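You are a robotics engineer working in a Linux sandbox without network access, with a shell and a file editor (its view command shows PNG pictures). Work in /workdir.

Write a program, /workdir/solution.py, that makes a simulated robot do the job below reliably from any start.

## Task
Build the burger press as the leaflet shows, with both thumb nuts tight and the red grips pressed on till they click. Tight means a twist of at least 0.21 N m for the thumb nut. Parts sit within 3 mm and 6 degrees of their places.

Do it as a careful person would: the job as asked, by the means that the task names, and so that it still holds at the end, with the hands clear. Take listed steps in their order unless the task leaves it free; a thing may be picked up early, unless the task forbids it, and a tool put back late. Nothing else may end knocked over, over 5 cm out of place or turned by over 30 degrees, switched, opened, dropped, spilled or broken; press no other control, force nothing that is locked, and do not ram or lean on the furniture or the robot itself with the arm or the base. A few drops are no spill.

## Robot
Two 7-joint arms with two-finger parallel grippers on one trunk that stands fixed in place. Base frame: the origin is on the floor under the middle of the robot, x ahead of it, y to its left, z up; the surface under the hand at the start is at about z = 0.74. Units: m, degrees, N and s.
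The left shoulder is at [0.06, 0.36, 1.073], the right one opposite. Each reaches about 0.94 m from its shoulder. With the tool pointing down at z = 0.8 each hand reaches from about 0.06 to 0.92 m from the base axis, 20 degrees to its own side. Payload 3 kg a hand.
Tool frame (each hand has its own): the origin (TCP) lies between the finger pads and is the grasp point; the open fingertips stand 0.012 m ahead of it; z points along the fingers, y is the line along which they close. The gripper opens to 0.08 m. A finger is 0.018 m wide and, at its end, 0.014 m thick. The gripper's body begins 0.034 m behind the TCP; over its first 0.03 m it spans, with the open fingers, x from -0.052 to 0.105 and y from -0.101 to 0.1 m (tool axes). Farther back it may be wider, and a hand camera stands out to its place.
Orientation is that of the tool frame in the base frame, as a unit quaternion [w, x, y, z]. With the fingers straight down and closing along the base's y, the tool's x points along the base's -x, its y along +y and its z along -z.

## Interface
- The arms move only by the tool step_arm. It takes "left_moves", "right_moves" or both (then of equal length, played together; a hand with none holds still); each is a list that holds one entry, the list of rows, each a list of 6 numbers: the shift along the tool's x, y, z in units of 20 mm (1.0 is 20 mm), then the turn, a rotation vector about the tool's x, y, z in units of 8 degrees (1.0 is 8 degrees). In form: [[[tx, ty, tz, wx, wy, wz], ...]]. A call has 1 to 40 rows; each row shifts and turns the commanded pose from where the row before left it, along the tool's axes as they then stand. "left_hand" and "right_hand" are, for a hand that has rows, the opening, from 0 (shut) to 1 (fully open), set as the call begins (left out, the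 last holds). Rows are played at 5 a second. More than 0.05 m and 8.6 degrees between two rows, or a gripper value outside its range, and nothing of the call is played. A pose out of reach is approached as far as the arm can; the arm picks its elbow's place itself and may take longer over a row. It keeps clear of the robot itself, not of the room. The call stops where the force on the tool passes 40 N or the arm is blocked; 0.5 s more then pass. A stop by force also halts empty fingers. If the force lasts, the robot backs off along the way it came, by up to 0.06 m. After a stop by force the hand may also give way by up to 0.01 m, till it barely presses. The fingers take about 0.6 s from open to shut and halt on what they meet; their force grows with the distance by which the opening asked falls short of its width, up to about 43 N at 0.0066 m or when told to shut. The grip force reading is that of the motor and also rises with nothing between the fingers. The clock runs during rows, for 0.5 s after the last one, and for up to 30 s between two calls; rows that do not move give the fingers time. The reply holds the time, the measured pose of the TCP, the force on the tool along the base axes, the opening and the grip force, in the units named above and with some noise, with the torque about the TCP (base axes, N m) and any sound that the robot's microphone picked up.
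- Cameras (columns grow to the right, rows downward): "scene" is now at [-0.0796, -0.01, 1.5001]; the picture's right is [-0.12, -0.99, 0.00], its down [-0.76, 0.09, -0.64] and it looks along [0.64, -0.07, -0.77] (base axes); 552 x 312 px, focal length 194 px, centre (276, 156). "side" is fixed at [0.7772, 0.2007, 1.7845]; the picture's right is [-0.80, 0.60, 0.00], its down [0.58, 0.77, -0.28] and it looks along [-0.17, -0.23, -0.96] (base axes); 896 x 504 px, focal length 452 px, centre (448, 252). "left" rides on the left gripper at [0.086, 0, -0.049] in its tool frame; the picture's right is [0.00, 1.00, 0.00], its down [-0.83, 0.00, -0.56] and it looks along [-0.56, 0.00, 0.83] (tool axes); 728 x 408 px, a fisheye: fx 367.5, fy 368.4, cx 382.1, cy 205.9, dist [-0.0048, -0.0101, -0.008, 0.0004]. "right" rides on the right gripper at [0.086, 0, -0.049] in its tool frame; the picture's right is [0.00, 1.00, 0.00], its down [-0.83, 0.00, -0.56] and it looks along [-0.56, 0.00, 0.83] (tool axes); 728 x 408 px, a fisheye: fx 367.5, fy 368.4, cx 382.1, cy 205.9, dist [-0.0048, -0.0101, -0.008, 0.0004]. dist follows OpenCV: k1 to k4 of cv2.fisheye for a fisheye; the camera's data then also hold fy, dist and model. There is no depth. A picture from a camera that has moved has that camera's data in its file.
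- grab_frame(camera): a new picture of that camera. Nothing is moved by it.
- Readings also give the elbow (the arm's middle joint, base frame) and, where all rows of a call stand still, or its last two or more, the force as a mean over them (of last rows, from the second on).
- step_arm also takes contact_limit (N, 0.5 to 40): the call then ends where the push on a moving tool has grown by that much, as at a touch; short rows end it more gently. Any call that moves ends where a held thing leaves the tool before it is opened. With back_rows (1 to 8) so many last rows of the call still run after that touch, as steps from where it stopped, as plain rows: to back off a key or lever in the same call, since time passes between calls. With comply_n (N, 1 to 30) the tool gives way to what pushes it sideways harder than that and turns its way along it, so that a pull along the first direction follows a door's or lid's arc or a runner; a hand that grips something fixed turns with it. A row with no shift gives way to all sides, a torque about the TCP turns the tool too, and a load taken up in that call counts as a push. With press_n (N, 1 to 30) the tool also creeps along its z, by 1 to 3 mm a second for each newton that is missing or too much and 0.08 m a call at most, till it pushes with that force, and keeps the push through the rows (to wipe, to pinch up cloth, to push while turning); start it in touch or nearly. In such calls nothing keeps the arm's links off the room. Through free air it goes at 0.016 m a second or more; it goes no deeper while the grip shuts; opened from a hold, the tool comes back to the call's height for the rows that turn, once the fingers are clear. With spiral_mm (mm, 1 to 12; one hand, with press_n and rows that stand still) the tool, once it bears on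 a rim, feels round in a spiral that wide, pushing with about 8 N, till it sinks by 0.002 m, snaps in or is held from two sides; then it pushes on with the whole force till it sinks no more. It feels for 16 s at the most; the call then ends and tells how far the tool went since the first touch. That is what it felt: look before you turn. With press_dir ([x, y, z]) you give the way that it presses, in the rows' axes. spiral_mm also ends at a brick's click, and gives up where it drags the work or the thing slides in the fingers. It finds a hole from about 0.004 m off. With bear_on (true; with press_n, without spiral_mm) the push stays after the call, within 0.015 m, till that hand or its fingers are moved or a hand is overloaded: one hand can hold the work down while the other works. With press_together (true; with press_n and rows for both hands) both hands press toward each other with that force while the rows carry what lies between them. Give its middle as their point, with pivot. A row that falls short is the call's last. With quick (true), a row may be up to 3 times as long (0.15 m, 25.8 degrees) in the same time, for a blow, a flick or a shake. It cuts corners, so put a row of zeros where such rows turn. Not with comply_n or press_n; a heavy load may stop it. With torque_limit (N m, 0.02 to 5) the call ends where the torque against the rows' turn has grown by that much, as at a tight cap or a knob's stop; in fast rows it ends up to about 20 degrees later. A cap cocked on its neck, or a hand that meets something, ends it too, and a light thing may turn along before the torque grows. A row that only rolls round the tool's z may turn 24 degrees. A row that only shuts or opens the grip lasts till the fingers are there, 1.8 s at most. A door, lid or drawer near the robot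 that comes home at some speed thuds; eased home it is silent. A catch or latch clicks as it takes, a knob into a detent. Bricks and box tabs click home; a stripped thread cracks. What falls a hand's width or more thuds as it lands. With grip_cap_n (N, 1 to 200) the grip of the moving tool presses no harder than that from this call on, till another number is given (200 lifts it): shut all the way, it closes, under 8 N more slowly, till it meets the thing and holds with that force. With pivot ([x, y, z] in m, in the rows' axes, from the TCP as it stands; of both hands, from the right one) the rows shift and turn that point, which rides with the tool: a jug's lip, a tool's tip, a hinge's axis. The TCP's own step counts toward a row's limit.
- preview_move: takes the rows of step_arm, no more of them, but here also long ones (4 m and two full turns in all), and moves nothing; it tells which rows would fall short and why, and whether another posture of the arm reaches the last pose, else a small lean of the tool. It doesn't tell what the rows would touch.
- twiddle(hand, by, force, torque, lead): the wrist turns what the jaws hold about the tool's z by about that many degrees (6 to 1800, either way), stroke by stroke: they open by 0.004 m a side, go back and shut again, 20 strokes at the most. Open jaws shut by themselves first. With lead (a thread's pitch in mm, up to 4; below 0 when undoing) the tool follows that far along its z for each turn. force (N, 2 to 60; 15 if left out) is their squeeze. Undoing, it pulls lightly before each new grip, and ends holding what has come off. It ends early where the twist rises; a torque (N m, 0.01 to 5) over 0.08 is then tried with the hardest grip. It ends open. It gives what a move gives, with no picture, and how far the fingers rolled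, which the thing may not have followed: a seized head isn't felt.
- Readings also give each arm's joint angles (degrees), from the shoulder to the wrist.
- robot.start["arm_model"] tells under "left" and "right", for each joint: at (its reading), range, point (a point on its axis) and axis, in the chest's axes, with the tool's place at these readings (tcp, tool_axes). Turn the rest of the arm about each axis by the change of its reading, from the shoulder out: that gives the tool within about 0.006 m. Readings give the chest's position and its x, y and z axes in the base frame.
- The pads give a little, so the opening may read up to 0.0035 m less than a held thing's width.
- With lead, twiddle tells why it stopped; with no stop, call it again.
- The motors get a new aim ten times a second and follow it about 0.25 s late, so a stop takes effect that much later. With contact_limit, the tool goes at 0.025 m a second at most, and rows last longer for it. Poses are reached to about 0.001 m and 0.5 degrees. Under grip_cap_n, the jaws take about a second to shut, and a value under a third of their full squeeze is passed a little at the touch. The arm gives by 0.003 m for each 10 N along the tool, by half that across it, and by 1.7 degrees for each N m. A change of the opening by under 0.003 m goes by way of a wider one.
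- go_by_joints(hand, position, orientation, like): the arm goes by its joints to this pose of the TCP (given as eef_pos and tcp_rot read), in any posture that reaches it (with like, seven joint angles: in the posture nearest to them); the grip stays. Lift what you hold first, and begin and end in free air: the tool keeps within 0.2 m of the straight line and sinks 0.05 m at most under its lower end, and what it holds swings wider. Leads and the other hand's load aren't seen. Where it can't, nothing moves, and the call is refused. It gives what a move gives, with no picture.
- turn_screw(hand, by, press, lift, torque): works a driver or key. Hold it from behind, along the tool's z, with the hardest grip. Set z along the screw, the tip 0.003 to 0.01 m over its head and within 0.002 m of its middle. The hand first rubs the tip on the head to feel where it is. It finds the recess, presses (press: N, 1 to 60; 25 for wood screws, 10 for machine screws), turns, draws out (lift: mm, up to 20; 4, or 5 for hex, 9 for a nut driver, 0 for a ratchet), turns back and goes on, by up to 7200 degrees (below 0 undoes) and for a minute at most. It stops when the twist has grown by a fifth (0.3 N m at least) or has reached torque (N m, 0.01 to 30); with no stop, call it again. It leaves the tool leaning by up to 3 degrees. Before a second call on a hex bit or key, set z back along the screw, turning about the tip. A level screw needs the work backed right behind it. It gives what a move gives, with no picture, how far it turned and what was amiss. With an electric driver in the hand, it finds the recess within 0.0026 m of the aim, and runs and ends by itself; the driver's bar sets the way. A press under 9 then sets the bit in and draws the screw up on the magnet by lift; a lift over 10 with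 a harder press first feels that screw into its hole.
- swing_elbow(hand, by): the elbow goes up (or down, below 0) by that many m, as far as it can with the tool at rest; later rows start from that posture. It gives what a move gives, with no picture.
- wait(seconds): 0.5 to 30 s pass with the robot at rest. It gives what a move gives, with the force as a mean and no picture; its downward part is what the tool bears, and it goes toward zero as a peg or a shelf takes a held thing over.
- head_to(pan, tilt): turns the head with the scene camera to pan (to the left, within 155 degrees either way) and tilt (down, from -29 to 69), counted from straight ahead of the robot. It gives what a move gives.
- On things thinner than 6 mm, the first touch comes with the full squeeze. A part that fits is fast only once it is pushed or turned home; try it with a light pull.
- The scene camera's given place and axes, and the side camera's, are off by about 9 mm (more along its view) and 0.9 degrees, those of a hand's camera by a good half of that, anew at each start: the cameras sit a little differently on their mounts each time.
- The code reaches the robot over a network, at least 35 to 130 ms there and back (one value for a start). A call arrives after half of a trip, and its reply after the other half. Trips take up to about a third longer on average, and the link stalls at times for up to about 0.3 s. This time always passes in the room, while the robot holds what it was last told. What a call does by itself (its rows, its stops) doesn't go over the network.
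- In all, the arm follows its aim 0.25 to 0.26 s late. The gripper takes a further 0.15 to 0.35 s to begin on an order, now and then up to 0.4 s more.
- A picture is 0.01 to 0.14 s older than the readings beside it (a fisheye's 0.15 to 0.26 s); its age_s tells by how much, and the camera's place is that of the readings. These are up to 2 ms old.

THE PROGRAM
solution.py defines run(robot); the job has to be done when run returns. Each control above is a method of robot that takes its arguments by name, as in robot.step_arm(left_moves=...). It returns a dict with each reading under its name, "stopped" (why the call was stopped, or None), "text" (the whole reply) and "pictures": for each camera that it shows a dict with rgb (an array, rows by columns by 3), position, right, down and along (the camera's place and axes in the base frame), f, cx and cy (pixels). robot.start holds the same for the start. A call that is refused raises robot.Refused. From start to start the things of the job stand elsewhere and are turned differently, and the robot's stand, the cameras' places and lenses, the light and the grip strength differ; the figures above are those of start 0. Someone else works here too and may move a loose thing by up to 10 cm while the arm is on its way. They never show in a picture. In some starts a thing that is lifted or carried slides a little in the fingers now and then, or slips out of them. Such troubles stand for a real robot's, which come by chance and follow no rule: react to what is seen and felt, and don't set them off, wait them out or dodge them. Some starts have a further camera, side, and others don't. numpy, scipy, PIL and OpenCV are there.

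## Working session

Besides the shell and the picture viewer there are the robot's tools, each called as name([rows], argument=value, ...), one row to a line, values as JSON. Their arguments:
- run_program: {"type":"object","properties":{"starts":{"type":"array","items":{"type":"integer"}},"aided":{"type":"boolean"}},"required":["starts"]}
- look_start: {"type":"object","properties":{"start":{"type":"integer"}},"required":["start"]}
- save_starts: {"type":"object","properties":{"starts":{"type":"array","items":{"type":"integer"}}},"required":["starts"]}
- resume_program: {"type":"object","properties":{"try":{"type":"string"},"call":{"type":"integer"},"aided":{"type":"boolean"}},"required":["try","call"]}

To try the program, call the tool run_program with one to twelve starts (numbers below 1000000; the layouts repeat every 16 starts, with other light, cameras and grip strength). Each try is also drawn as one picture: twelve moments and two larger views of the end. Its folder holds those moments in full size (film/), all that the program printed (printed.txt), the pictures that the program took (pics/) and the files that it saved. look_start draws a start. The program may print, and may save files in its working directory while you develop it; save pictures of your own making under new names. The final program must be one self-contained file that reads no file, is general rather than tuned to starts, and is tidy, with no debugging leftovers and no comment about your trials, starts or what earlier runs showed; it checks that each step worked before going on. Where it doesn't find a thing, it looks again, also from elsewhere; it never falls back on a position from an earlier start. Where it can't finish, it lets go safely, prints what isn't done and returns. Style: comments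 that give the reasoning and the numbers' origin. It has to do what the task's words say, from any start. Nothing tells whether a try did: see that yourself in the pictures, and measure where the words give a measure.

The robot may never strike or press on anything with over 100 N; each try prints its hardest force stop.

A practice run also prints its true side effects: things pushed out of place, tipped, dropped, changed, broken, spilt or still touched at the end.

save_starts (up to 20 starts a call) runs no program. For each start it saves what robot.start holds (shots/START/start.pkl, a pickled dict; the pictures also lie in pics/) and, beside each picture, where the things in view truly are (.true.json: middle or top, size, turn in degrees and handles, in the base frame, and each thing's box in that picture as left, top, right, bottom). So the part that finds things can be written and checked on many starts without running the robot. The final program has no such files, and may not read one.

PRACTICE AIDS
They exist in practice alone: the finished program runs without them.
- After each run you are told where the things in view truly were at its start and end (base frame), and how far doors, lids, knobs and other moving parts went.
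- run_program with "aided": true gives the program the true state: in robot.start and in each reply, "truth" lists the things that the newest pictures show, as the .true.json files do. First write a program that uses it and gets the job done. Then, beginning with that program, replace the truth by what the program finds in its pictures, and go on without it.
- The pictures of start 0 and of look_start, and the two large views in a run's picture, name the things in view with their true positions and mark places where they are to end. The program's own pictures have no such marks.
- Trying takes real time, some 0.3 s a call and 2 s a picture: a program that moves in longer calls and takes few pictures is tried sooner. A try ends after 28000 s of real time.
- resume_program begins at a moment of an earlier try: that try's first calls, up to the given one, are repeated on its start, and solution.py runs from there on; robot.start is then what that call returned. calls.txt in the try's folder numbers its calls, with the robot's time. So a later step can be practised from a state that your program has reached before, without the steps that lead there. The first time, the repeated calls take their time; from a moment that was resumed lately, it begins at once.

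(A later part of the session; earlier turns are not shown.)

```bash
cd /workdir; cat dev/hook.py dev/build.sh dev/data.py dev/ed.py dev/sum.sh dev/lg.sh
```

```text
# ======== DEV HOOK
import pickle, time, os, sys, traceback
np.set_printoptions(suppress=True, linewidth=250, precision=4)
_LOG = open('log.txt', 'w'); _N = [0]; _V = [0]; _JOB = []
def log(*a): print(*a, file=_LOG, flush=True)
def r1(x, k=1000): return np.round(np.asarray(x) * k, 1).tolist()
class _Robot:
    def __init__(s, r): s.r = r; s.start = r.start; s.Refused = r.Refused; s.truth = r.start.get('truth')
    def __getattr__(s, name):
        def f(**a):
            _N[0] += 1
            if name == 'twiddle' and DEV.get('skip'): raise _Skip()
            L = getattr(s.r, name)(**a)
            s.truth = L.get('truth', s.truth)
            if name not in ('grab_frame', 'wait'):
                hs = [h for h in HANDS if h + '_moves' in a or a.get('hand') == h]; h = hs[0]
                extra = [l[:150] for l in L['text'].split('\n') if not l.startswith(('time_s', 'left_', 'right_', 'chest', 'head', 'stops so far', 'truth')) and 'joints allow' not in l]
                ex = ' | '.join(extra).replace('the force on the tool changed by as much as was asked; the commanded pose now lies on the row\'s line, as far along as t', 'TOUCH')
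                log(f' #{_N[0]} {L["time_s"]} {h[0]}', len(a[h + '_moves'][0]) if name == 'step_arm' else name, {k: (round(v, 2) if isinstance(v, float) else v) for k, v in a.items() if 'moves' not in k and k not in ('press_dir', 'hand')} or '',
                    L[h + '_eef_pos'], 'F', L[h + '_ft_force'], 'w', L[h + '_grip_width'], 'j', [round(x) for x in L[h + '_joint angles'][3:]], ex[:260])
            return L
        return f
class _Skip(Exception): pass
def _wrap(cls, name, fn):
    old = getattr(cls, name)
    setattr(cls, name, lambda s, *a, **k: fn(old, s, *a, **k))
def _truth(job, t):
    T = job.arms['left'].robot.truth
    if not T: return ''
    K = {'press base':'base','mould disc':'disc','mould ring':'ring','plunger':'plunger','bridge bar':'bar','spacer tube':'tube','palm grip':'grip'}
    c = [x for x in T if K.get(x['name']) == t.kind]
    if not c: return ''
    x = min(c, key=lambda x: np.linalg.norm(t.middle - x['centre'])); return f"ERR {r1(t.middle - x['centre'])} tilt {angle_between(t.axis, Z):.1f}/{x['tilt']}"
def _state(job):
    b = job.bench
    return dict(base=b.base.pose if b.base else None, built={tuple(s): t.pose for s, t in b.built.items()}, loose=[(t.kind, t.pose) for t in b.loose],
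                arms={h: (a.mount, a.wood, a.load.kind if a.load else None, a.hold) for h, a in job.arms.items()}, tight=[tuple(s) for s in b.fast], doubted=[(t.kind, t.pose) for t in b.doubted], surveys=job.surveys)
def _look(old, s, **k):
    v = old(s, **k); _V[0] += 1; v.n = _V[0]
    d = {x: y for x, y in v.__dict__.items() if x not in ('rgb', 'usable', 'classes')}; d['png'] = cv2.imencode('.png', v.rgb)[1]
    pickle.dump((d, _state(_JOB[0]) if _JOB[0].bench else None, s.robot.truth), open(f'v{v.n:03d}.pkl', 'wb'))
    return v
_wrap(Arm, 'look', _look)
def _glide(old, s, goal, *a, **k):
    r = old(s, goal, *a, **k); log('    miss', r1(s.pose[:3, 3] - goal[:3, 3]), r1(turn_between(goal, s.pose), 1)); return r
_wrap(Arm, 'glide', _glide)
def _loose(old, s, part, views):
    m = part.middle
    try: old(s, part, views)
    finally: log(f'  LOOSE v{views[-1].n}', part.kind, 'moved', r1(part.middle - m), f'cred {credibility(part, views[-1:], neighbours(part, s.bench.things)):.2f}', _truth(s, part))
_wrap(Job, 'check_loose', _loose)
def _press(old, s, view, hiding=()):
    p = s.bench.base.pose
    try: old(s, view, hiding)
    finally: log(f'  PRESS v{view.n} moved', r1(s.bench.base.pose[:3, 3] - p[:3, 3]), r1(turn_between(p, s.bench.base.pose), 1), f'agr {agreement([s.bench.base], [view], [*s.bench.things, *hiding]):.2f}', _truth(s, s.bench.base))
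_wrap(Job, 'check_press', _press)
def _hold(old, s, arm, view):
    h = arm.hold; e = Thing(arm.load.kind, np.linalg.inv(h)); r = old(s, arm, view); n = Thing(e.kind, np.linalg.inv(arm.hold))
    log(f'  HOLD v{view.n}', e.kind, 'SLID' if r else '', 'foot by', r1(n.pose[:3, 3] - e.pose[:3, 3]), r1(turn_between(e.pose, n.pose), 1), f'agr {agreement([arm.load], [view]):.2f}', _truth(s, arm.load)); return r
_wrap(Job, 'check_hold', _hold)
def _aim(old, s, arm, seat, spin):
    g = old(s, arm, seat, spin); log('  AIM off seat', r1(g[:3, 3] - s.bench.seat_pose(seat, seat.let_go)[:3, 3])); return g
_wrap(Job, 'aim', _aim)
def _lower(old, s, arm, seat, goal):
    n = _N[0]; r = old(s, arm, seat, goal); log('  LOWER', seat.kind, r, 'calls', _N[0] - n, 'off', r1(arm.load.pose[:3, 3] - goal[:3, 3])); return r
_wrap(Job, 'lower', _lower)
def _seated(old, s, seat, views):
    r = old(s, seat, views); t = Thing(seat.kind, s.seat_pose(seat, seat.rest + .6 * PERCH.get(seat.kind, 0))); c = best_views(t.middle, views); o = [x for x in neighbours(t, s.things) if x is not s.built.get(seat)]
    fit([t], c, o, (0.003, 0.002, 0.001, 0.0005), (0.005, 0.005, 0.005, 5, 5, 5))
    if len(views) < 5 or (r is None) == (seat in s.built): log(f'  SEATED v{views[-1].n}', seat.kind, seat.along, r is not None, r1(to_local(s.seat_pose(seat, seat.rest), t.pose[:3, 3])), f'agr {agreement([t], c, o):.2f}', _truth(_JOB[0], t))
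    return r
_wrap(Bench, 'seated', _seated)
def _follow(old, s, views):
    p = s.base.pose; r = old(s, views)
    log(f'  BASE v{views[-1].n}', r, 'moved', r1(s.base.pose[:3, 3] - p[:3, 3]), r1(turn_between(p, s.base.pose), 1), f'agr {agreement([s.base], best_views(s.base.middle, views), s.things):.2f}', _truth(_JOB[0], s.base)); return r
_wrap(Bench, 'follow_base', _follow)
_LASTV = [None]
def _look2(old, s, **k): _LASTV[0] = old(s, **k); return _LASTV[0]
_wrap(Arm, 'look', _look2)
def _next(old, s, seats):
    pickle.dump((_state(_JOB[0]), s.table.__dict__), open(f'state{_N[0]:04d}.pkl', 'wb'))
    t0 = time.time(); part, seat, p = old(s, seats)
    log(f'PLAN call {_N[0]}', part.kind, r1(part.middle, 100), seat.along if seat else 'RELAY', p.hand, f'cost {p.cost:.1f} {time.time() - t0:.1f}s', '' if p.hand is None else
        f'tilt {angle_between(-(p.start @ p.hold)[:3, 2], Z):.0f} pitch {np.degrees(np.arctan2(-p.hold[0, 2], -p.hold[2, 2])):.0f} at {r1(p.hold[:3, 3])} open {p.approach.opening:.3f} drag {np.linalg.norm(p.approach.drag):.3f} goal {r1(p.goal[:3, 3], 100)}')
    return part, seat, p
_wrap(Bench, 'plan_next', _next)
def _stock(old, s, views):
    t0 = time.time(); old(s, views); log(f'STOCK v{views[-1].n} missing', s.missing(), f'{time.time() - t0:.0f}s', ' '.join(f'{t.kind[:2]}{t.middle[0]*100:.0f},{t.middle[1]*100:.0f}' + (f'/{angle_between(t.axis, Z):.0f}' if t.axis[2] < .9999 else '') for t in s.things if t not in s.built.values()))
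_wrap(Bench, 'take_stock', _stock)
def _fasten(old, s, seat):
    log(f'TIGHTEN call {_N[0]}'); pickle.dump((_state(s), s.bench.table.__dict__), open(f'state{_N[0]:04d}.pkl', 'wb'))
    if DEV.get('skip') and seat.kind == 'nut': s.bench.fast.add(seat)
    else: old(s, seat)
_wrap(Job, 'fasten', _fasten)
_ti = Trouble.__init__
def _tinit(s, m): log('TROUBLE', m); _ti(s, m)
Trouble.__init__ = _tinit
def _init(old, s, robot): old(s, robot); _JOB.append(s)
_wrap(Job, '__init__', _init)
def _first(old, s):
    if not DEV.get('state'): return old(s)
    st, tb = pickle.load(open(DEV['state'], 'rb')); t = Table.__new__(Table); t.__dict__ = tb; b = s.bench = Bench(t); _N[0] = int(DEV['state'][-8:-4])
    seats = {(x.kind, x.along): x for step in STEPS for x in step}
    b.base = Thing('base', st['base']); b.built = {seats[k[:2]]: Thing(k[0], p) for k, p in st['built'].items()}; b.loose = [Thing(*x) for x in st['loose']]
    for h, a in s.arms.items(): a.mount, a.wood = st['arms'][h][:2]
    b.fast = {seats[k[:2]] for k in st['tight']}; b.doubted = [Thing(*x) for x in st.get('doubted', [])]; s.surveys = st['surveys']
_wrap(Job, 'first_survey', _first)
class _Stop(Exception): pass
_TR = [0]
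def _empty(old, s):
    _TR[0] += 1
    if _TR[0] > DEV.get('troubles', 99): raise _Stop()
    old(s)
_wrap(Job, 'empty_hands', _empty)
def _adv(old, s, seats):
    if seats[0].kind == DEV.get('until'): raise _Stop()
    return old(s, seats)
_wrap(Job, 'advance', _adv)
_run = run
def run(robot):
    try: _run(_Robot(robot))
    except _Stop: print('dev stop')
    except Exception: log(traceback.format_exc()); print(traceback.format_exc()[-400:])
    log('END')
#!/bin/bash
# build.sh            -> clean solution.py ;  build.sh "skip=1,troubles=3" -> with logging hook
cd /workdir; cat src/*.py > solution.py
if [ $# -gt 0 ]; then echo "DEV = dict($1)" >> solution.py; cat dev/hook.py >> solution.py; fi
python3 -m py_compile solution.py && wc -l solution.py; rm -rf __pycache__
import pickle,glob,json,os,sys,time
def load(*names):
    g={}
    src=''.join(open(f).read() for f in sorted(glob.glob('/workdir/src/*.py')) if not names or os.path.basename(f)[0] in names[0])
    open('/tmp/_lib.py','w').write(src); exec(compile(src,'/tmp/_lib.py','exec'),g); return g
def folder(s): return glob.glob(f'/workdir/runs/0[01][09]_start{s}')[0]
def survey(g,s,cal=True):
    import numpy as np
    f=folder(s); V=[]
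    m=pickle.load(open(f+'/mount2.pkl','rb')) if cal and os.path.exists(f+'/mount.pkl') else {h:np.zeros(6) for h in('left','right')}
    for i in range(7):
        for h in('left','right'):
            p=pickle.load(open(f'{f}/s{i}_{h}.pkl','rb')); V.append(g['View'](p,p['reading'],h,m[h]))
    return V,json.load(open(f+'/truth.json'))
KIND={'press base':'base','mould disc':'disc','mould ring':'ring','plunger':'plunger','bridge bar':'bar','spacer tube':'tube','palm grip':'grip'}
def from_truth(g,t):
    k=KIND[t['name']]; import numpy as np
    R=g['turn']([0,0,1],t['yaw']); return g['Thing'](k,g['pose_of'](np.array(t['centre'])-R[:,2]*g['SHAPES'][k].height/2,R))
def overlay(g,view,things,zoom=3,box=None,others=None,size=None):
    import cv2,numpy as np
    if box is None:
        u=view.project(np.vstack([g['to_world'](t.pose,t.shape.corners) for t in things])); c=(u.min(0)+u.max(0))/2; r=(u.max(0)-u.min(0)).max()/2*1.25+3; box=(c[0]-r,c[1]-r,2*r,2*r)
    if size: zoom=size/box[2]
    W,H=int(round(box[2]*zoom)),int(round(box[3]*zoom))
    im=cv2.warpAffine(view.rgb,np.array([[zoom,0,-box[0]*zoom],[0,zoom,-box[1]*zoom]],float),(W,H),flags=cv2.INTER_CUBIC)
    for t in things:
        c=g['visible_contour']([t],view,others or things)
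        for p in (view.project(c[:,:3])-box[:2])*zoom: cv2.circle(im,(int(p[0]*16),int(p[1]*16)),14,(255,0,255) if t.kind!='grip' else (0,255,0),-1,cv2.LINE_AA,4)
    return im[::-1,::-1]
def sheet(ims,cols,out='/workdir/view/a.png'):
    import numpy as np; from PIL import Image
    w=max(i.shape[1] for i in ims); h=max(i.shape[0] for i in ims); W=Image.new('RGB',(w*cols,h*((len(ims)+cols-1)//cols)))
    for k,i in enumerate(ims): W.paste(Image.fromarray(np.ascontiguousarray(i)),((k%cols)*w,(k//cols)*h))
    W.save(out)
def old(g,f,h):
    import numpy as np
    M={'left':[.99,1.46,-1.28,-.39,.11,-.28],'right':[2.26,-2.94,1.81,.34,-.05,.58]}[h]; m=np.r_[np.array(M[:3])/1e3,np.radians(M[3:])]
    p=pickle.load(open('/workdir/runs/'+f+'.pkl','rb')); R=np.c_[p['right'],p['down'],p['along']]@g['CAMERA_ON_TOOL'][:3,:3].T
    return lambda w: g['View'](p,{h+'_eef_pos':p['position']-R@[.086,0,-.049],h+'_grip_width':w},h,m)
def view(g,run,n):
    """(view, state, truth) of a logged look"""
    import cv2
    d,st,tr=pickle.load(open(glob.glob(f'/workdir/runs/{run}')[0]+f'/v{n:03d}.pkl','rb'))
    v=g['View'].__new__(g['View']); d=dict(d); v.rgb=cv2.imdecode(d.pop('png'),1); v.__dict__.update(d)
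    import numpy as np
    m=st['arms'][v.hand][0] if st else np.zeros(6); v.set_mount(m)
    if st and st['arms'][v.hand][1] is not None: g['classify'](v,st['arms'][v.hand][1])
    return v,st,tr
def bench(g,run,call=None,st=None):
    fs=sorted(glob.glob(f'/workdir/runs/{run}/state*.pkl')); f=fs[-1] if call is None else [x for x in fs if int(x[-8:-4])<=call][-1]
    s0,tb=pickle.load(open(f,'rb')); st=st or s0; t=g['Table'].__new__(g['Table']); t.__dict__=tb; t.bumps=getattr(t,"bumps",[]); b=g['Bench'](t); T=g['Thing']
    seats={(x.kind,x.along):x for step in g['STEPS'] for x in step}
    b.base=T('base',st['base']); b.built={seats[k[:2]]:T(k[0],p) for k,p in st['built'].items()}; b.loose=[T(*x) for x in st['loose']]
    return b
def ready(g,s):
    V,T=survey(g,s,False); m,spots=pickle.load(open(folder(s)+'/cal.pkl','rb'))
    for v in V: v.set_mount(m[v.hand])
    for h in g['HANDS']:
        w=g['wood_tone']([v for v in V if v.hand==h])
        for v in V:
            if v.hand==h: g['classify'](v,w)
    return V,T,g['Table'](V,spots),m
def sub(p,a,b,n=1):
    p='/workdir/'+p; s=open(p).read(); assert s.count(a)>=1,(p,a); open(p,'w').write(s.replace(a,b) if n==0 else s.replace(a,b,n))
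def between(p,a,b,new):
    p='/workdir/'+p; s=open(p).read(); i=s.index(a); j=s.index(b,i) if b else len(s); open(p,'w').write(s[:i]+new+s[j:])
#!/bin/bash
# short summary of logs: dev/sum.sh runs/013*
for d in "$@"; do python3 - $d <<'PY'
import sys,re
L=open(sys.argv[1]+'/log.txt').read().split('\n'); o=[]; n=0
for l in L:
    m=re.match(r' #(\d+)',l)
    if m: n=m[1]
    if l.startswith('PLAN'):
        p=l.split(); o.append(' '+p[3][:2]+('~' if 'RELAY' in l else ''))
    elif 'LOWER' in l:
        p=l.split(); o.append((p[4] if int(p[4])>4 else '')+('' if p[2]=='True' else 'F'))
    elif l.startswith('TROUBLE'): o.append(f' <#{n} {l[8:]}>')
    elif 'SLID' in l: o.append('s')
    elif l.startswith('STOCK') and '{}' not in l: o.append(' '+re.search('{.*}',l)[0])
    elif l.startswith('TIGHTEN'): o.append(' T')
    elif l.startswith('Traceback'): o.append(' CRASH '+L[-4][:200])
print(sys.argv[1][5:],''.join(o))
PY
done
#!/bin/bash
# lg.sh run from to : log lines between two call numbers, shortened
awk -v a=$2 -v b=$3 '/^ #/{n=substr($1,2)+0} n>=a&&n<=b' /workdir/runs/$1/log.txt | sed -E "s/stopped in row ([0-9]+) \((left|right) hand\): the force on the tool changed.*/TOUCH\1/; s/; the commanded pose is now the measured one//; s/ j \[[^]]*\]//; s/contact_limit/cl/; s/[{}',:]//g; s/ [0-9]+\.[0-9] ([lr]) / \1 /; s/\b0\./\./g; s/ +/ /g" | awk '/^ miss/{printf " M%s",substr($0,6);next}{printf "\n%s",$0}END{print ""}' | cut -c1-${4:-190}
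```

```bash
cd /workdir; grep -n "TIGHTEN" runs/014_start61/log.txt; ls runs/014_start61/state*; n=$(grep -m1 TIGHTEN runs/014_start61/log.txt | awk '{print $3}'); dev/lg.sh 014_start61 $n $((n+22)) 330; cat dev/u16.py
```

```text
469:TIGHTEN call 441
491:TIGHTEN call 464
runs/014_start61/state0022.pkl
runs/014_start61/state0051.pkl
runs/014_start61/state0078.pkl
runs/014_start61/state0105.pkl
runs/014_start61/state0133.pkl
runs/014_start61/state0162.pkl
runs/014_start61/state0190.pkl
runs/014_start61/state0217.pkl
runs/014_start61/state0245.pkl
runs/014_start61/state0273.pkl
runs/014_start61/state0300.pkl
runs/014_start61/state0327.pkl
runs/014_start61/state0355.pkl
runs/014_start61/state0388.pkl
runs/014_start61/state0414.pkl
runs/014_start61/state0441.pkl
runs/014_start61/state0464.pkl
runs/014_start61/state0487.pkl
runs/014_start61/state0514.pkl
runs/014_start61/state0540.pkl

 #442 l 13 [.42 .5 1.0795] F [-1.2 -.1 -.1] w .0394 
 #443 r 11 right_hand .54 [.589 -.246 .9154] F [1.4 .2 -.1] w .0432 
 PRESS v114 moved [-.7 1.4 -.0] [.0 .0 .1] agr .46 ERR [-.3 .0 .5] tilt .0/0
 #446 r 6 cl 6 [.5878 -.2453 .8866] F [-.3 -.3 .4] w .0432  M [-.4 -.3 -.3] [-.0 -.2 .1]
 #447 r 2 cl 6 [.5879 -.2451 .8795] F [-.9 -.8 .4] w .0432  M [-.3 -.1 -.4] [-.1 .3 .1]
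 #448 r 1 cl 6 [.5887 -.245 .8749] F [.6 .2 -.7] w .0432  M [.5 -.0 .0] [-.0 -.2 .1]
 #449 r 2 right_hand .0 [.5878 -.245 .8751] F [.1 .5 .9] w .0312 
 #450 r 2 cl 6 [.5878 -.245 .8751] F [.3 -.1 -.2] w .0312 stopped in row 2 (right hand) TOUCH M [-.0 -.0 3.0] [.0 .0 -.0]
 #451 r twiddle by 1080 force 15 torque .28 lead 1.25 [.5878 -.2454 .8707] F [.3 -.2 .2] w .0485 fingers rolled 1080.0 | strokes 7
 #452 r twiddle by 1080 force 15 torque .28 lead 1.25 [.586 -.2448 .8681] F [.2 -.2 .4] w .0485 fingers rolled 930.0 | strokes 6
 #453 r twiddle by 1080 force 15 torque .28 lead 1.25 [.5864 -.2446 .868] F [.5 .3 -.1] w .0489 fingers rolled 183.0 | strokes 4 | stopped the twist at the wrist rose to the torque asked for
 #454 r twiddle by 1080 force 15 torque .28 lead 1.25 [.5859 -.2447 .8692] F [.3 -.3 .2] w .0481 fingers rolled 129.0 | strokes 5 | stopped the twist at the wrist rose to the torque asked for
 #455 r 2 right_hand .71 [.5859 -.2447 .8692] F [.7 .4 .5] w .057 
 #456 r 5 [.5855 -.2451 .9137] F [-.8 .8 .1] w .057 
 #459 r 2 [.5511 -.1834 .9138] F [.6 .4 -.6] w .057 
 #462 r 4 [.6201 -.3052 .9139] F [-.3 .5 -.1] w .057 
 BASE v117 True moved [.0 .1 .0] [-.0 -.0 -.8] agr .44 ERR [1.7 .1 .5] tilt .0/0
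TIGHTEN call 464
# model residuals (dr, dh) per edge of press parts, on look_around views of flat bases
from data import *
import re,collections
g=load(); globals().update(g); np.set_printoptions(precision=1,suppress=True,linewidth=200)
EQ=collections.defaultdict(lambda:[np.zeros((2,2)),np.zeros(2),0,0])
for s in (56,57,58,60,61,62,63):
  run=f'014_start{s}'; txt=open(f'/workdir/runs/{run}/log.txt').read()
  ns=[int(m[1]) for m in re.finditer(r'BASE v(\d+) True.*agr 0\.[5-9].*tilt 0\.0/0\n  SEATED v\1 \w+ \S+ True',txt)]
  for n in ns:
    L=[view(g,run,k) for k in range(n-2,n+2)]; V=[x[0] for x in L[:3]]; b=bench(g,run,9999,L[3][1])
    fit(b.press,V,b.loose,(0.001,0.0005),SLIDING)
    for t in b.press:
        if t.kind not in('base','bar'):
            fit([t],V,b.things,(0.0015,0.001,0.0005),SLIDING)
        for v in V:
            c=visible_contour([t],v,neighbours(t,b.things))
            if len(c)<6: continue
            a,o,st,sc=find_edges(v,c[:,:3],c[:,3:6],0.0008); l=to_local(t.pose,c[:,:3]); tl=c[:,3:6]@t.pose[:3,:3]; al=a@t.pose[:3,:3]
            flat=abs(tl[:,2])<1e-3; out=np.cross(tl,Z)
            w=st*np.exp(-.5*(o/.0012)**2)*flat
            for i in np.flatnonzero(flat):
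                k=(t.kind,round(l[i,2]*1e3,1),round(float(out[i]@l[i])*1e3,1) if t.kind not in('base','bar') else 'end' if abs(tl[i,1])>.9999 and abs(l[i,0])>.14 else 'side' if abs(tl[i,0])>.9999 and abs(l[i,1])>.012 else 'o')
                r=np.array([al[i]@out[i],al[i,2]]); e=EQ[k]; e[0]+=w[i]*np.outer(r,r); e[1]+=w[i]*r*o[i]; e[2]+=1; e[3]+=w[i]
for k,e in sorted(EQ.items(),key=str):
    if e[2]>700: print(k,'n',e[2],'w %.2f'%(e[3]/e[2]),'dr,dh',np.linalg.solve(e[0]+np.eye(2)*1e-3*e[3],e[1])*1e3)
```

```bash
cd /workdir; sed -n '450,456p' runs/014_start61/calls.txt | cut -c1-160; cat > solution.py <<'E'
import numpy as np
def run(robot):
    def show(tag, r):
        ex=[l[:170] for l in r['text'].split('\n') if not l.startswith(('time_s','left_','right_','chest','head','stops so far','truth')) and 'joints allow' not in l]
        print(tag, r['time_s'], r['right_eef_pos'], 'F', r['right_ft_force'], 'T', r['right_torque'], 'w', r['right_grip_width'], r['right_grasp_force'], 'j7', r['right_joint angles'][6], ' | '.join(ex))
        return r
    show('start', robot.start)
    show('tw', robot.twiddle(hand='right', by=1080, force=15, torque=0.15, lead=1.25))
    show('shut', robot.step_arm(right_moves=[[[0]*6]*2], right_hand=0, grip_cap_n=200))
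    for i in range(14):
        r=show('turn', robot.step_arm(right_moves=[[[0,0,0,0,0,0.25]]*2+[[0]*6]*3]))
        if abs(r['right_torque'][2])>0.45: break
    show('open', robot.step_arm(right_moves=[[[0]*6]*2], right_hand=0.55))
E
```

```text
450 724.0 s step_arm
451 790.2 s twiddle
452 854.5 s twiddle
453 891.0 s twiddle
454 927.6 s twiddle
455 928.8 s step_arm
456 930.3 s step_arm
```

resume_program(try="014_start61", call=452, aided=true)

```text
start 61: the program ran to its end; ended at 906 s after 17 calls; force stops 0; side effects: none; picture: runs/015_start61/film.png
truly, at the start (base frame, m): press base middle [0.588, -0.12, 0.815], turned -90.0 degrees; mould disc middle [0.403, 0.004, 0.746], turned 128.0 degrees; mould ring middle [0.775, 0.252, 0.77], turned -82.0 degrees; plunger middle [0.562, -0.36, 0.796], turned -179.0 degrees; mould disc middle [0.631, 0.075, 0.755], turned -31.0 degrees; mould ring middle [0.66, 0.263, 0.77], turned 180.0 degrees; plunger middle [0.48, -0.128, 0.792], turned -1.0 degrees; mould disc middle [0.518, 0.271, 0.755], turned -69.0 degrees; mould ring middle [0.545, 0.105, 0.77], turned 103.0 degrees; plunger middle [0.476, -0.419, 0.787], turned -162.0 degrees; bridge bar middle [0.768, -0.12, 0.756], turned -89.0 degrees; spacer tube middle [0.741, 0.121, 0.785], turned 55.0 degrees; spacer tube middle [0.668, -0.085, 0.785], turned -162.0 degrees; palm grip middle [0.574, -0.488, 0.766], turned 133.0 degrees; palm grip middle [0.783, -0.466, 0.766], turned 101.0 degrees; palm grip middle [0.645, -0.479, 0.766], turned 118.0 degrees
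truly, at the end (base frame, m): press base middle [0.587, -0.12, 0.815], turned -90.0 degrees; mould disc middle [0.587, -0.198, 0.774], turned 97.0 degrees; mould ring middle [0.587, -0.121, 0.789], turned -82.0 degrees; plunger middle [0.587, -0.043, 0.826], turned -158.0 degrees; mould disc middle [0.587, -0.12, 0.774], turned -6.0 degrees; mould ring middle [0.588, -0.043, 0.789], turned 123.0 degrees; plunger middle [0.586, -0.198, 0.826], turned 40.0 degrees; mould disc middle [0.588, -0.042, 0.774], turned -81.0 degrees; mould ring middle [0.587, -0.198, 0.789], turned 96.0 degrees; plunger middle [0.587, -0.12, 0.826], turned -131.0 degrees; bridge bar middle [0.588, -0.121, 0.845], turned -90.0 degrees; spacer tube middle [0.588, 0.005, 0.804], turned 40.0 degrees; spacer tube middle [0.586, -0.245, 0.804], turned 100.0 degrees; palm grip middle [0.574, -0.488, 0.766], turned 133.0 degrees; palm grip middle [0.783, -0.466, 0.766], turned 101.0 degrees; palm grip middle [0.645, -0.479, 0.766], turned 118.0 degrees
start 854.5 [0.586, -0.2449, 0.8679] F [-0.3, -0.4, -1.4] T [0.02, 0.03, -0.02] w 0.0485 0.2 j7 100.5 fingers rolled: 930.0 | strokes: 6
tw 881.3 [0.5862, -0.2451, 0.8675] F [0.1, 0.1, -0.1] T [0.04, 0.0, -0.03] w 0.0489 0.0 j7 37.6 fingers rolled: 135.0 | strokes: 3 | stopped: the twist at the wrist rose to the torque asked for
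shut 882.7 [0.5862, -0.2451, 0.8675] F [-0.8, 0.2, -0.2] T [0.02, 0.01, 0.0] w 0.0306 28.9 j7 37.7 
turn 884.2 [0.5862, -0.2451, 0.8675] F [-0.5, -0.1, 0.8] T [0.12, 0.01, 0.09] w 0.0306 29.3 j7 40.9 
turn 885.8 [0.5862, -0.2451, 0.8675] F [2.3, 0.5, 0.3] T [0.1, 0.15, 0.23] w 0.0306 29.3 j7 44.7 
turn 887.4 [0.5862, -0.2451, 0.8674] F [1.7, -0.6, 0.0] T [0.11, 0.2, 0.1] w 0.0304 29.1 j7 48.4 
turn 888.9 [0.5862, -0.2451, 0.8674] F [-0.3, -0.6, 0.2] T [-0.15, 0.04, 0.25] w 0.0304 28.9 j7 52.0 
turn 890.5 [0.5862, -0.245, 0.8674] F [0.2, 0.4, 0.8] T [0.09, 0.21, 0.33] w 0.0304 28.7 j7 55.9 
turn 892.0 [0.5862, -0.2449, 0.8674] F [1.9, 0.2, -0.1] T [0.17, 0.15, 0.27] w 0.0304 29.0 j7 59.5 
turn 893.6 [0.5862, -0.2449, 0.8674] F [2.6, -1.4, -0.6] T [0.16, 0.31, 0.43] w 0.0304 29.1 j7 63.2 
turn 895.2 [0.5862, -0.2448, 0.8674] F [-2.9, 0.6, 2.3] T [-0.11, -0.22, 0.26] w 0.0309 29.0 j7 67.1 
turn 896.7 [0.5862, -0.2448, 0.8675] F [2.6, -1.2, -0.1] T [0.12, 0.18, 0.22] w 0.0314 28.3 j7 71.2 
turn 898.3 [0.5862, -0.2448, 0.8675] F [4.1, -1.3, 0.6] T [0.1, 0.18, 0.19] w 0.0313 29.3 j7 74.9 
turn 899.8 [0.5862, -0.2448, 0.8675] F [-2.6, 1.3, 2.5] T [-0.03, 0.04, 0.22] w 0.0313 28.8 j7 79.0 
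turn 901.4 [0.5863, -0.2447, 0.8675] F [3.3, -0.5, -0.3] T [0.13, 0.14, 0.02] w 0.0313 29.1 j7 83.1 
turn 903.0 [0.5864, -0.2445, 0.8675] F [1.6, -0.6, 0.4] T [0.08, 0.21, -0.04] w 0.0309 28.7 j7 87.3 
turn 904.5 [0.586, -0.2453, 0.8675] F [1.8, -1.1, -0.2] T [0.2, 0.31, 0.15] w 0.0306 29.1 j7 90.6 
open 906.1 [0.5861, -0.2453, 0.8675] F [-0.2, -0.3, 0.2] T [-0.03, -0.02, 0.0] w 0.0445 0.1 j7 90.7
```

```bash
cd /workdir; cat > solution.py <<'E'
import numpy as np, pickle
def run(robot):
    out=[]
    def snap(tag):
        T=[robot.wait(seconds=0.5) for _ in range(3)]; r=T[-1]
        p=robot.grab_frame(camera='right')['pictures']['right']
        out.append((tag,{k:v for k,v in r.items() if k!='pictures'},p))
        print(tag, r['right_joint angles'][6], 'z',r['right_eef_pos'][2], 'Tz', [t['right_torque'][2] for t in T], 'F', r['right_ft_force'], 'w', r['right_grip_width'])
    r=robot.twiddle(hand='right', by=1080, force=15, torque=0.1, lead=1.25); print(r['text'].split('\n')[-1][:150])
    snap('o')
    robot.step_arm(right_moves=[[[0]*6]*2], right_hand=0, grip_cap_n=200); snap('s')
    for i in range(12):
        robot.step_arm(right_moves=[[[0,0,0,0,0,0.25]]*2]); snap('f')
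    for i in range(16):
        robot.step_arm(right_moves=[[[0,0,0,0,0,-0.25]]*2]); snap('b')
    pickle.dump(out,open('o.pkl','wb'))
E
```

```text
(no output)
```

resume_program(try="014_start61", call=452, aided=false)

```text
start 61: the program ran to its end; ended at 1005 s after 150 calls; force stops 0; side effects: press nut0 is still touched; picture: runs/016_start61/film.png
truly, at the start (base frame, m): press base middle [0.588, -0.12, 0.815], turned -90.0 degrees; mould disc middle [0.403, 0.004, 0.746], turned 128.0 degrees; mould ring middle [0.775, 0.252, 0.77], turned -82.0 degrees; plunger middle [0.562, -0.36, 0.796], turned -179.0 degrees; mould disc middle [0.631, 0.075, 0.755], turned -31.0 degrees; mould ring middle [0.66, 0.263, 0.77], turned 180.0 degrees; plunger middle [0.48, -0.128, 0.792], turned -1.0 degrees; mould disc middle [0.518, 0.271, 0.755], turned -69.0 degrees; mould ring middle [0.545, 0.105, 0.77], turned 103.0 degrees; plunger middle [0.476, -0.419, 0.787], turned -162.0 degrees; bridge bar middle [0.768, -0.12, 0.756], turned -89.0 degrees; spacer tube middle [0.741, 0.121, 0.785], turned 55.0 degrees; spacer tube middle [0.668, -0.085, 0.785], turned -162.0 degrees; palm grip middle [0.574, -0.488, 0.766], turned 133.0 degrees; palm grip middle [0.783, -0.466, 0.766], turned 101.0 degrees; palm grip middle [0.645, -0.479, 0.766], turned 118.0 degrees
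truly, at the end (base frame, m): press base middle [0.587, -0.12, 0.815], turned -90.0 degrees; mould ring middle [0.587, -0.121, 0.789], turned -82.0 degrees; plunger middle [0.587, -0.043, 0.826], turned -158.0 degrees; mould ring middle [0.588, -0.043, 0.789], turned 123.0 degrees; plunger middle [0.587, -0.198, 0.826], turned 40.0 degrees; mould ring middle [0.587, -0.198, 0.789], turned 96.0 degrees; plunger middle [0.587, -0.12, 0.826], turned -131.0 degrees; bridge bar middle [0.587, -0.121, 0.845], turned -90.0 degrees; spacer tube middle [0.588, 0.005, 0.804], turned 40.0 degrees; spacer tube middle [0.586, -0.245, 0.804], turned 100.0 degrees; palm grip middle [0.574, -0.488, 0.766], turned 133.0 degrees; palm grip middle [0.783, -0.466, 0.766], turned 101.0 degrees; palm grip middle [0.645, -0.479, 0.766], turned 118.0 degrees; thumb nut middle [0.586, -0.245, 0.86], turned 127.0 degrees; thumb nut middle [0.588, 0.005, 0.867], turned -14.0 degrees; prep board middle [0.653, -0.12, 0.745], turned -90.0 degrees
stopped: the twist at the wrist rose to the torque asked for
o 25.7 z 0.8674 Tz [0.0, 0.01, -0.02] F [-0.5, -0.3, -0.7] w 0.0486
s 25.7 z 0.8674 Tz [0.0, -0.01, 0.01] F [0.1, -0.6, 0.0] w 0.0312
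f 29.5 z 0.8674 Tz [0.01, 0.03, 0.05] F [-0.2, 0.2, -0.5] w 0.0312
f 33.4 z 0.8674 Tz [0.03, 0.05, 0.1] F [-0.4, 0.2, 0.1] w 0.0312
f 37.0 z 0.8675 Tz [0.08, 0.0, 0.0] F [0.4, -0.8, -0.7] w 0.0308
f 40.8 z 0.8675 Tz [0.07, 0.0, 0.06] F [-0.9, 1.2, -0.3] w 0.0307
f 44.4 z 0.8675 Tz [0.0, 0.0, 0.1] F [-0.2, -0.5, -0.8] w 0.0307
f 48.3 z 0.8675 Tz [0.07, 0.13, 0.16] F [-1.1, 0.1, 0.0] w 0.0307
f 52.0 z 0.8675 Tz [0.17, 0.08, 0.08] F [0.6, -0.2, 0.6] w 0.0307
f 55.6 z 0.8675 Tz [0.17, 0.12, 0.16] F [0.7, -1.0, -0.9] w 0.0307
f 59.3 z 0.8675 Tz [0.28, 0.18, 0.1] F [2.5, -0.9, -0.1] w 0.0307
f 63.2 z 0.8674 Tz [0.23, 0.19, 0.34] F [-3.1, 1.6, 2.3] w 0.0307
f 66.9 z 0.8674 Tz [0.19, 0.11, 0.12] F [2.3, -0.5, -0.5] w 0.0308
f 71.0 z 0.8674 Tz [0.18, 0.16, 0.04] F [2.0, -1.6, -0.9] w 0.0312
b 67.2 z 0.8674 Tz [0.0, 0.07, 0.12] F [0.5, 0.0, 0.7] w 0.0309
b 63.6 z 0.8674 Tz [0.05, 0.03, 0.16] F [-4.4, 1.1, 2.7] w 0.0307
b 60.0 z 0.8674 Tz [-0.32, -0.22, -0.07] F [-0.9, 0.9, 1.6] w 0.0307
b 56.0 z 0.8674 Tz [-0.21, 0.01, -0.1] F [0.9, -0.5, -0.2] w 0.0305
b 52.3 z 0.8674 Tz [-0.03, -0.14, -0.09] F [1.6, -0.9, 0.4] w 0.0304
b 48.7 z 0.8674 Tz [0.0, 0.07, -0.17] F [0.0, -0.4, 0.8] w 0.0306
b 44.6 z 0.8674 Tz [-0.08, 0.02, -0.02] F [0.3, -1.0, 0.5] w 0.0304
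b 40.7 z 0.8674 Tz [-0.1, -0.06, -0.04] F [0.1, 0.3, -0.4] w 0.0304
b 37.0 z 0.8674 Tz [-0.03, 0.01, 0.08] F [0.9, 0.3, -0.1] w 0.0304
b 33.5 z 0.8674 Tz [-0.04, 0.0, -0.01] F [0.5, -0.1, 0.4] w 0.0304
b 29.7 z 0.8674 Tz [0.01, -0.06, 0.01] F [0.1, -0.4, 0.0] w 0.0304
b 25.7 z 0.8674 Tz [-0.01, -0.02, -0.02] F [-0.9, -0.3, -0.1] w 0.0304
b 21.9 z 0.8674 Tz [0.01, 0.01, -0.02] F [-0.7, -0.6, 0.2] w 0.0304
b 18.3 z 0.8674 Tz [-0.04, -0.08, -0.04] F [-0.4, -0.5, -0.1] w 0.0304
b 14.8 z 0.8674 Tz [0.0, -0.01, 0.02] F [0.2, -0.4, 0.8] w 0.0304
b 11.1 z 0.8675 Tz [0.07, 0.0, -0.02] F [0.3, 0.1, -0.6] w 0.0304
```

```bash
cd /workdir; cat > solution.py <<'E'
import numpy as np, pickle
def run(robot):
    out=[]
    def snap(tag,n=8):
        T=[robot.wait(seconds=0.5) for _ in range(n)]; r=T[-1]
        g=robot.grab_frame(camera='right'); tr=g.get('truth') or []
        nut=[(t['yaw'],t['centre'][2],t['tilt']) for t in tr if 'nut' in t['name'] and t['centre'][1]<-0.2]
        if not out: print([t for t in tr if 'nut' in t['name']][:1])
        out.append(1); tz=[t['right_torque'][2] for t in T]
        print(tag, r['right_joint angles'][6], 'Tz %.2f+-%.2f'%(np.mean(tz),np.std(tz)), 'w', r['right_grip_width'], nut)
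    snap('0',1)
    r=robot.twiddle(hand='right', by=1080, force=15, torque=0.1, lead=1.25); print(r['text'].split('\n')[-2:][0][:150])
    snap('o',2)
    robot.step_arm(right_moves=[[[0]*6]*2], right_hand=0, grip_cap_n=200); snap('s')
    for i in range(16):
        robot.step_arm(right_moves=[[[0,0,0,0,0,0.25]]*3]); snap('f')
    robot.step_arm(right_moves=[[[0]*6]*2], right_hand=0.55); snap('o',2)
E
```

```text
(no output)
```

resume_program(try="014_start61", call=452, aided=true)

```text
start 61: the program ran to its end; ended at 1052 s after 180 calls; force stops 0; side effects: none; picture: runs/017_start61/film.png
truly, at the start (base frame, m): press base middle [0.588, -0.12, 0.815], turned -90.0 degrees; mould disc middle [0.403, 0.004, 0.746], turned 128.0 degrees; mould ring middle [0.775, 0.252, 0.77], turned -82.0 degrees; plunger middle [0.562, -0.36, 0.796], turned -179.0 degrees; mould disc middle [0.631, 0.075, 0.755], turned -31.0 degrees; mould ring middle [0.66, 0.263, 0.77], turned 180.0 degrees; plunger middle [0.48, -0.128, 0.792], turned -1.0 degrees; mould disc middle [0.518, 0.271, 0.755], turned -69.0 degrees; mould ring middle [0.545, 0.105, 0.77], turned 103.0 degrees; plunger middle [0.476, -0.419, 0.787], turned -162.0 degrees; bridge bar middle [0.768, -0.12, 0.756], turned -89.0 degrees; spacer tube middle [0.741, 0.121, 0.785], turned 55.0 degrees; spacer tube middle [0.668, -0.085, 0.785], turned -162.0 degrees; palm grip middle [0.574, -0.488, 0.766], turned 133.0 degrees; palm grip middle [0.783, -0.466, 0.766], turned 101.0 degrees; palm grip middle [0.645, -0.479, 0.766], turned 118.0 degrees
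truly, at the end (base frame, m): press base middle [0.587, -0.12, 0.815], turned -90.0 degrees; mould ring middle [0.587, -0.121, 0.789], turned -82.0 degrees; plunger middle [0.587, -0.043, 0.826], turned -158.0 degrees; mould ring middle [0.588, -0.043, 0.789], turned 122.0 degrees; plunger middle [0.586, -0.198, 0.826], turned 39.0 degrees; mould ring middle [0.587, -0.198, 0.789], turned 96.0 degrees; plunger middle [0.587, -0.12, 0.826], turned -131.0 degrees; bridge bar middle [0.588, -0.121, 0.845], turned -90.0 degrees; spacer tube middle [0.588, 0.005, 0.804], turned 40.0 degrees; spacer tube middle [0.586, -0.245, 0.804], turned 100.0 degrees; palm grip middle [0.574, -0.488, 0.766], turned 133.0 degrees; palm grip middle [0.783, -0.466, 0.766], turned 101.0 degrees; palm grip middle [0.645, -0.479, 0.766], turned 118.0 degrees; thumb nut middle [0.586, -0.245, 0.86], turned 74.0 degrees; thumb nut middle [0.588, 0.005, 0.867], turned -14.0 degrees; prep board middle [0.653, -0.12, 0.745], turned -90.0 degrees
[{'name': 'thumb nut', 'centre': [0.587, -0.245, 0.86], 'size': [0.032, 0.032, 0.018], 'yaw': -103.0, 'tilt': 0, 'foot_top_z': [0.851, 0.869]}]
0 100.5 Tz -0.01+-0.00 w 0.0485 [(-103.0, 0.86, 0)]
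strokes: 3
o 25.0 Tz 0.00+-0.01 w 0.0484 [(105.0, 0.86, 0)]
s 25.0 Tz -0.00+-0.02 w 0.0312 [(105.0, 0.86, 0)]
f 30.4 Tz 0.06+-0.04 w 0.0312 [(100.0, 0.86, 0)]
f 36.0 Tz -0.02+-0.03 w 0.031 [(97.0, 0.86, 0)]
f 41.7 Tz 0.04+-0.06 w 0.0306 [(94.0, 0.86, 0)]
f 47.7 Tz 0.05+-0.06 w 0.0306 [(89.0, 0.86, 0)]
f 53.3 Tz 0.11+-0.05 w 0.0306 [(84.0, 0.86, 0)]
f 58.6 Tz 0.12+-0.07 w 0.0306 [(79.0, 0.86, 0)]
f 64.4 Tz 0.23+-0.05 w 0.0306 [(74.0, 0.86, 0)]
f 70.4 Tz 0.15+-0.04 w 0.0311 [(74.0, 0.86, 0)]
f 76.1 Tz 0.08+-0.06 w 0.0315 [(73.0, 0.86, 0)]
f 82.5 Tz -0.02+-0.06 w 0.0312 [(74.0, 0.86, 0)]
f 88.2 Tz -0.10+-0.07 w 0.0305 [(74.0, 0.86, 0)]
f 93.5 Tz 0.17+-0.10 w 0.0304 [(74.0, 0.86, 0)]
f 99.4 Tz 0.10+-0.05 w 0.0311 [(73.0, 0.86, 0)]
f 105.2 Tz 0.10+-0.07 w 0.0314 [(73.0, 0.86, 0)]
f 111.3 Tz -0.05+-0.07 w 0.0313 [(73.0, 0.86, 0)]
f 117.3 Tz -0.12+-0.06 w 0.0306 [(74.0, 0.86, 0)]
o 117.4 Tz -0.02+-0.00 w 0.0437 [(74.0, 0.86, 0)]
```

```bash
cd /workdir; cat > solution.py <<'E'
import numpy as np, pickle
def run(robot):
    def snap(tag,r):
        g=robot.grab_frame(camera='right'); tr=g.get('truth') or []
        nut=[(t['yaw'],t['centre'][2],t['tilt']) for t in tr if 'nut' in t['name'] and t['centre'][1]<-0.2]
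        ex=[l[:60] for l in r['text'].split('\n') if not l.startswith(('time_s','left_','right_','chest','head','stops so far','truth')) and 'joints allow' not in l]
        print(tag, r['time_s'], r['right_eef_pos'], r['right_joint angles'][6], nut, [t['yaw'] for t in tr if 'base' in t['name']], ' | '.join(ex))
    snap('0',robot.start)
    for tq in (0.28,0.28,0.28,0.4,0.4,0.6,0.6):
        snap(tq, robot.twiddle(hand='right', by=360, force=15, torque=tq, lead=1.25 if tq==0.28 else 0.01))
E
```

```text
(no output)
```

resume_program(try="014_start61", call=452, aided=true)

```text
start 61: the program ran to its end; ended at 1115 s after 15 calls; force stops 0; side effects: none; picture: runs/018_start61/film.png
truly, at the start (base frame, m): press base middle [0.588, -0.12, 0.815], turned -90.0 degrees; mould disc middle [0.403, 0.004, 0.746], turned 128.0 degrees; mould ring middle [0.775, 0.252, 0.77], turned -82.0 degrees; plunger middle [0.562, -0.36, 0.796], turned -179.0 degrees; mould disc middle [0.631, 0.075, 0.755], turned -31.0 degrees; mould ring middle [0.66, 0.263, 0.77], turned 180.0 degrees; plunger middle [0.48, -0.128, 0.792], turned -1.0 degrees; mould disc middle [0.518, 0.271, 0.755], turned -69.0 degrees; mould ring middle [0.545, 0.105, 0.77], turned 103.0 degrees; plunger middle [0.476, -0.419, 0.787], turned -162.0 degrees; bridge bar middle [0.768, -0.12, 0.756], turned -89.0 degrees; spacer tube middle [0.741, 0.121, 0.785], turned 55.0 degrees; spacer tube middle [0.668, -0.085, 0.785], turned -162.0 degrees; palm grip middle [0.574, -0.488, 0.766], turned 133.0 degrees; palm grip middle [0.783, -0.466, 0.766], turned 101.0 degrees; palm grip middle [0.645, -0.479, 0.766], turned 118.0 degrees
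truly, at the end (base frame, m): press base middle [0.581, -0.12, 0.815], turned -94.0 degrees; mould ring middle [0.581, -0.121, 0.789], turned -85.0 degrees; plunger middle [0.586, -0.044, 0.826], turned -161.0 degrees; mould ring middle [0.586, -0.043, 0.789], turned 119.0 degrees; plunger middle [0.576, -0.198, 0.826], turned 36.0 degrees; mould ring middle [0.577, -0.198, 0.789], turned 92.0 degrees; plunger middle [0.581, -0.121, 0.826], turned -134.0 degrees; bridge bar middle [0.582, -0.121, 0.845], turned -94.0 degrees; spacer tube middle [0.589, 0.005, 0.804], turned 37.0 degrees; spacer tube middle [0.573, -0.245, 0.804], turned 97.0 degrees; palm grip middle [0.574, -0.488, 0.766], turned 133.0 degrees; palm grip middle [0.783, -0.466, 0.766], turned 101.0 degrees; palm grip middle [0.645, -0.479, 0.766], turned 118.0 degrees; thumb nut middle [0.573, -0.245, 0.86], turned 73.0 degrees; thumb nut middle [0.589, 0.004, 0.867], turned -18.0 degrees; prep board middle [0.653, -0.12, 0.745], turned -90.0 degrees
0 854.5 [0.586, -0.2449, 0.8679] 100.5 [(-103.0, 0.86, 0)] [-90.0] fingers rolled: 930.0 | strokes: 6
0.28 886.1 [0.5847, -0.2435, 0.8692] 101.2 [(81.0, 0.86, 0)] [-91.0] fingers rolled: 360.0 | strokes: 3
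0.28 949.7 [0.5814, -0.2452, 0.8704] 2.3 [(82.0, 0.86, 0)] [-92.0] fingers rolled: 304.0 | strokes: 7 | stopped: the twist at the wrist rose to the torque asked for
0.28 988.2 [0.5801, -0.2451, 0.8714] -51.0 [(78.0, 0.86, 0)] [-92.0] fingers rolled: 176.0 | strokes: 5 | stopped: the twist at the wrist rose to the torque asked for
0.4 1021.0 [0.5773, -0.2448, 0.8743] -49.7 [(75.0, 0.86, 0)] [-93.0] fingers rolled: 360.0 | strokes: 4
0.4 1039.5 [0.5756, -0.2443, 0.8753] 34.1 [(75.0, 0.86, 0)] [-93.0] fingers rolled: 80.0 | strokes: 3 | stopped: the twist at the wrist rose to the torque asked for
0.6 1083.4 [0.574, -0.245, 0.8777] 33.5 [(73.0, 0.86, 0)] [-93.0] fingers rolled: 360.0 | strokes: 5
0.6 1115.0 [0.5731, -0.245, 0.879] 33.6 [(73.0, 0.86, 0)] [-94.0] fingers rolled: 360.0 | strokes: 3
```

```bash
cd /workdir; head -12 runs/017_start61/calls.txt | tail -3; sed -n '452,462p' runs/017_start61/calls.txt; cat > solution.py <<'E'
import numpy as np, pickle
def run(robot):
    S={}
    def step(rows,**k):
        S['r']=robot.step_arm(right_moves=[rows],**k); return S['r']
    def roll(deg,per,**k):
        n=max(1,int(round(abs(deg)/per))); return step([[0,0,0,0,0,deg/n/8]]*n,**k)
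    def yaw():
        tr=robot.grab_frame(camera='right').get('truth') or []
        return [t['yaw'] for t in tr if 'nut' in t['name'] and t['centre'][1]<-0.2][0]-[t['yaw'] for t in tr if 'base' in t['name']][0]-90
    def home():
        step([[0]*6],right_hand=0.55); roll(-60-S['r']['right_joint angles'][6],20); step([[0]*6],right_hand=0)
    robot.twiddle(hand='right', by=1080, force=15, torque=0.1, lead=1.25)
    for name,per,k in (('2',2,{}),('4',4,{}),('8',8,{}),('16',16,{}),('24',24,{}),('4c',4,dict(comply_n=2)),('4p',4,dict(press_n=10)),('1',1,{}),('4tl',4,dict(torque_limit=.3)),('4tl',4,dict(torque_limit=.5))):
        home(); o=[yaw()]
        for i in range(3):
            r=roll(40 if per<10 else 48,per,**k); o.append((yaw(),r['right_torque'][2],round(r['right_joint angles'][6])))
        print(name,o,r['right_eef_pos'],(r['stopped'] or '')[:150])
        home(); roll(-(102-o[-1][0]),4)
    step([[0]*6],right_hand=0.55)
E
```

```text
10 11.3 s step_arm
11 11.4 s grab_frame
12 11.4 s grab_frame
452 854.5 s twiddle
453 855.6 s wait
454 855.6 s grab_frame
455 881.8 s twiddle
456 882.9 s wait
457 883.9 s wait
458 884.0 s grab_frame
459 885.5 s step_arm
460 886.6 s wait
461 887.6 s wait
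462 888.7 s wait
```

resume_program(try="014_start61", call=452, aided=true)

```text
start 61: the program ran to its end; ended at 1087 s after 142 calls; force stops 1, the hardest at 40 N; side effects: press nut0 is still touched; picture: runs/019_start61/film.png
truly, at the start (base frame, m): press base middle [0.588, -0.12, 0.815], turned -90.0 degrees; mould disc middle [0.403, 0.004, 0.746], turned 128.0 degrees; mould ring middle [0.775, 0.252, 0.77], turned -82.0 degrees; plunger middle [0.562, -0.36, 0.796], turned -179.0 degrees; mould disc middle [0.631, 0.075, 0.755], turned -31.0 degrees; mould ring middle [0.66, 0.263, 0.77], turned 180.0 degrees; plunger middle [0.48, -0.128, 0.792], turned -1.0 degrees; mould disc middle [0.518, 0.271, 0.755], turned -69.0 degrees; mould ring middle [0.545, 0.105, 0.77], turned 103.0 degrees; plunger middle [0.476, -0.419, 0.787], turned -162.0 degrees; bridge bar middle [0.768, -0.12, 0.756], turned -89.0 degrees; spacer tube middle [0.741, 0.121, 0.785], turned 55.0 degrees; spacer tube middle [0.668, -0.085, 0.785], turned -162.0 degrees; palm grip middle [0.574, -0.488, 0.766], turned 133.0 degrees; palm grip middle [0.783, -0.466, 0.766], turned 101.0 degrees; palm grip middle [0.645, -0.479, 0.766], turned 118.0 degrees
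truly, at the end (base frame, m): press base middle [0.56, -0.122, 0.815], turned -103.0 degrees; mould ring middle [0.559, -0.123, 0.789], turned -94.0 degrees; plunger middle [0.577, -0.047, 0.826], turned -171.0 degrees; mould ring middle [0.577, -0.047, 0.789], turned 110.0 degrees; plunger middle [0.542, -0.198, 0.826], turned 27.0 degrees; mould ring middle [0.543, -0.198, 0.789], turned 84.0 degrees; plunger middle [0.559, -0.123, 0.826], turned -142.0 degrees; bridge bar middle [0.559, -0.123, 0.845], turned -103.0 degrees; spacer tube middle [0.587, 0.0, 0.804], turned 28.0 degrees; spacer tube middle [0.532, -0.245, 0.804], turned 87.0 degrees; palm grip middle [0.574, -0.488, 0.766], turned 133.0 degrees; palm grip middle [0.783, -0.466, 0.766], turned 101.0 degrees; palm grip middle [0.645, -0.479, 0.766], turned 118.0 degrees; thumb nut middle [0.532, -0.244, 0.86], turned 34.0 degrees; thumb nut middle [0.587, -0.001, 0.867], turned -27.0 degrees; prep board middle [0.653, -0.12, 0.745], turned -90.0 degrees
2 [106.0, (75.0, 0.4, -18), (74.0, 0.26, 20), (73.0, 0.14, 58)] [0.586, -0.2449, 0.8676] 
4 [74.0, (74.0, 0.07, -26), (73.0, 0.51, 10), (73.0, 0.22, 48)] [0.5864, -0.245, 0.8675] 
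8 [74.0, (75.0, 0.06, -26), (74.0, 0.4, 11), (74.0, 0.34, 49)] [0.5857, -0.246, 0.868] 
16 [74.0, (73.0, 0.28, -42), (73.0, 0.15, 2), (72.0, 0.28, 47)] [0.5848, -0.2458, 0.868] 
24 [75.0, (71.0, 0.28, -19), (70.0, 0.1, 26), (69.0, 0.21, 72)] [0.5837, -0.2455, 0.868] 
4c [69.0, (69.0, 0.17, -26), (69.0, 0.27, 11), (68.0, 0.4, 48)] [0.5841, -0.2462, 0.868] 
4p [69.0, (69.0, 0.05, -27), (68.0, 0.3, 10), (47.0, 0.16, 48)] [0.5837, -0.2476, 0.8633] 
1 [47.0, (47.0, 0.01, -28), (47.0, 0.0, 9), (47.0, 0.02, 47)] [0.5842, -0.2456, 0.8593] 
4tl [47.0, (47.0, -0.01, -28), (47.0, -0.04, 9), (47.0, 0.0, 47)] [0.5846, -0.2457, 0.8592] 
4tl [47.0, (47.0, -0.01, -28), (47.0, 0.01, 9), (47.0, 0.0, 48)] [0.5842, -0.2459, 0.86]
```

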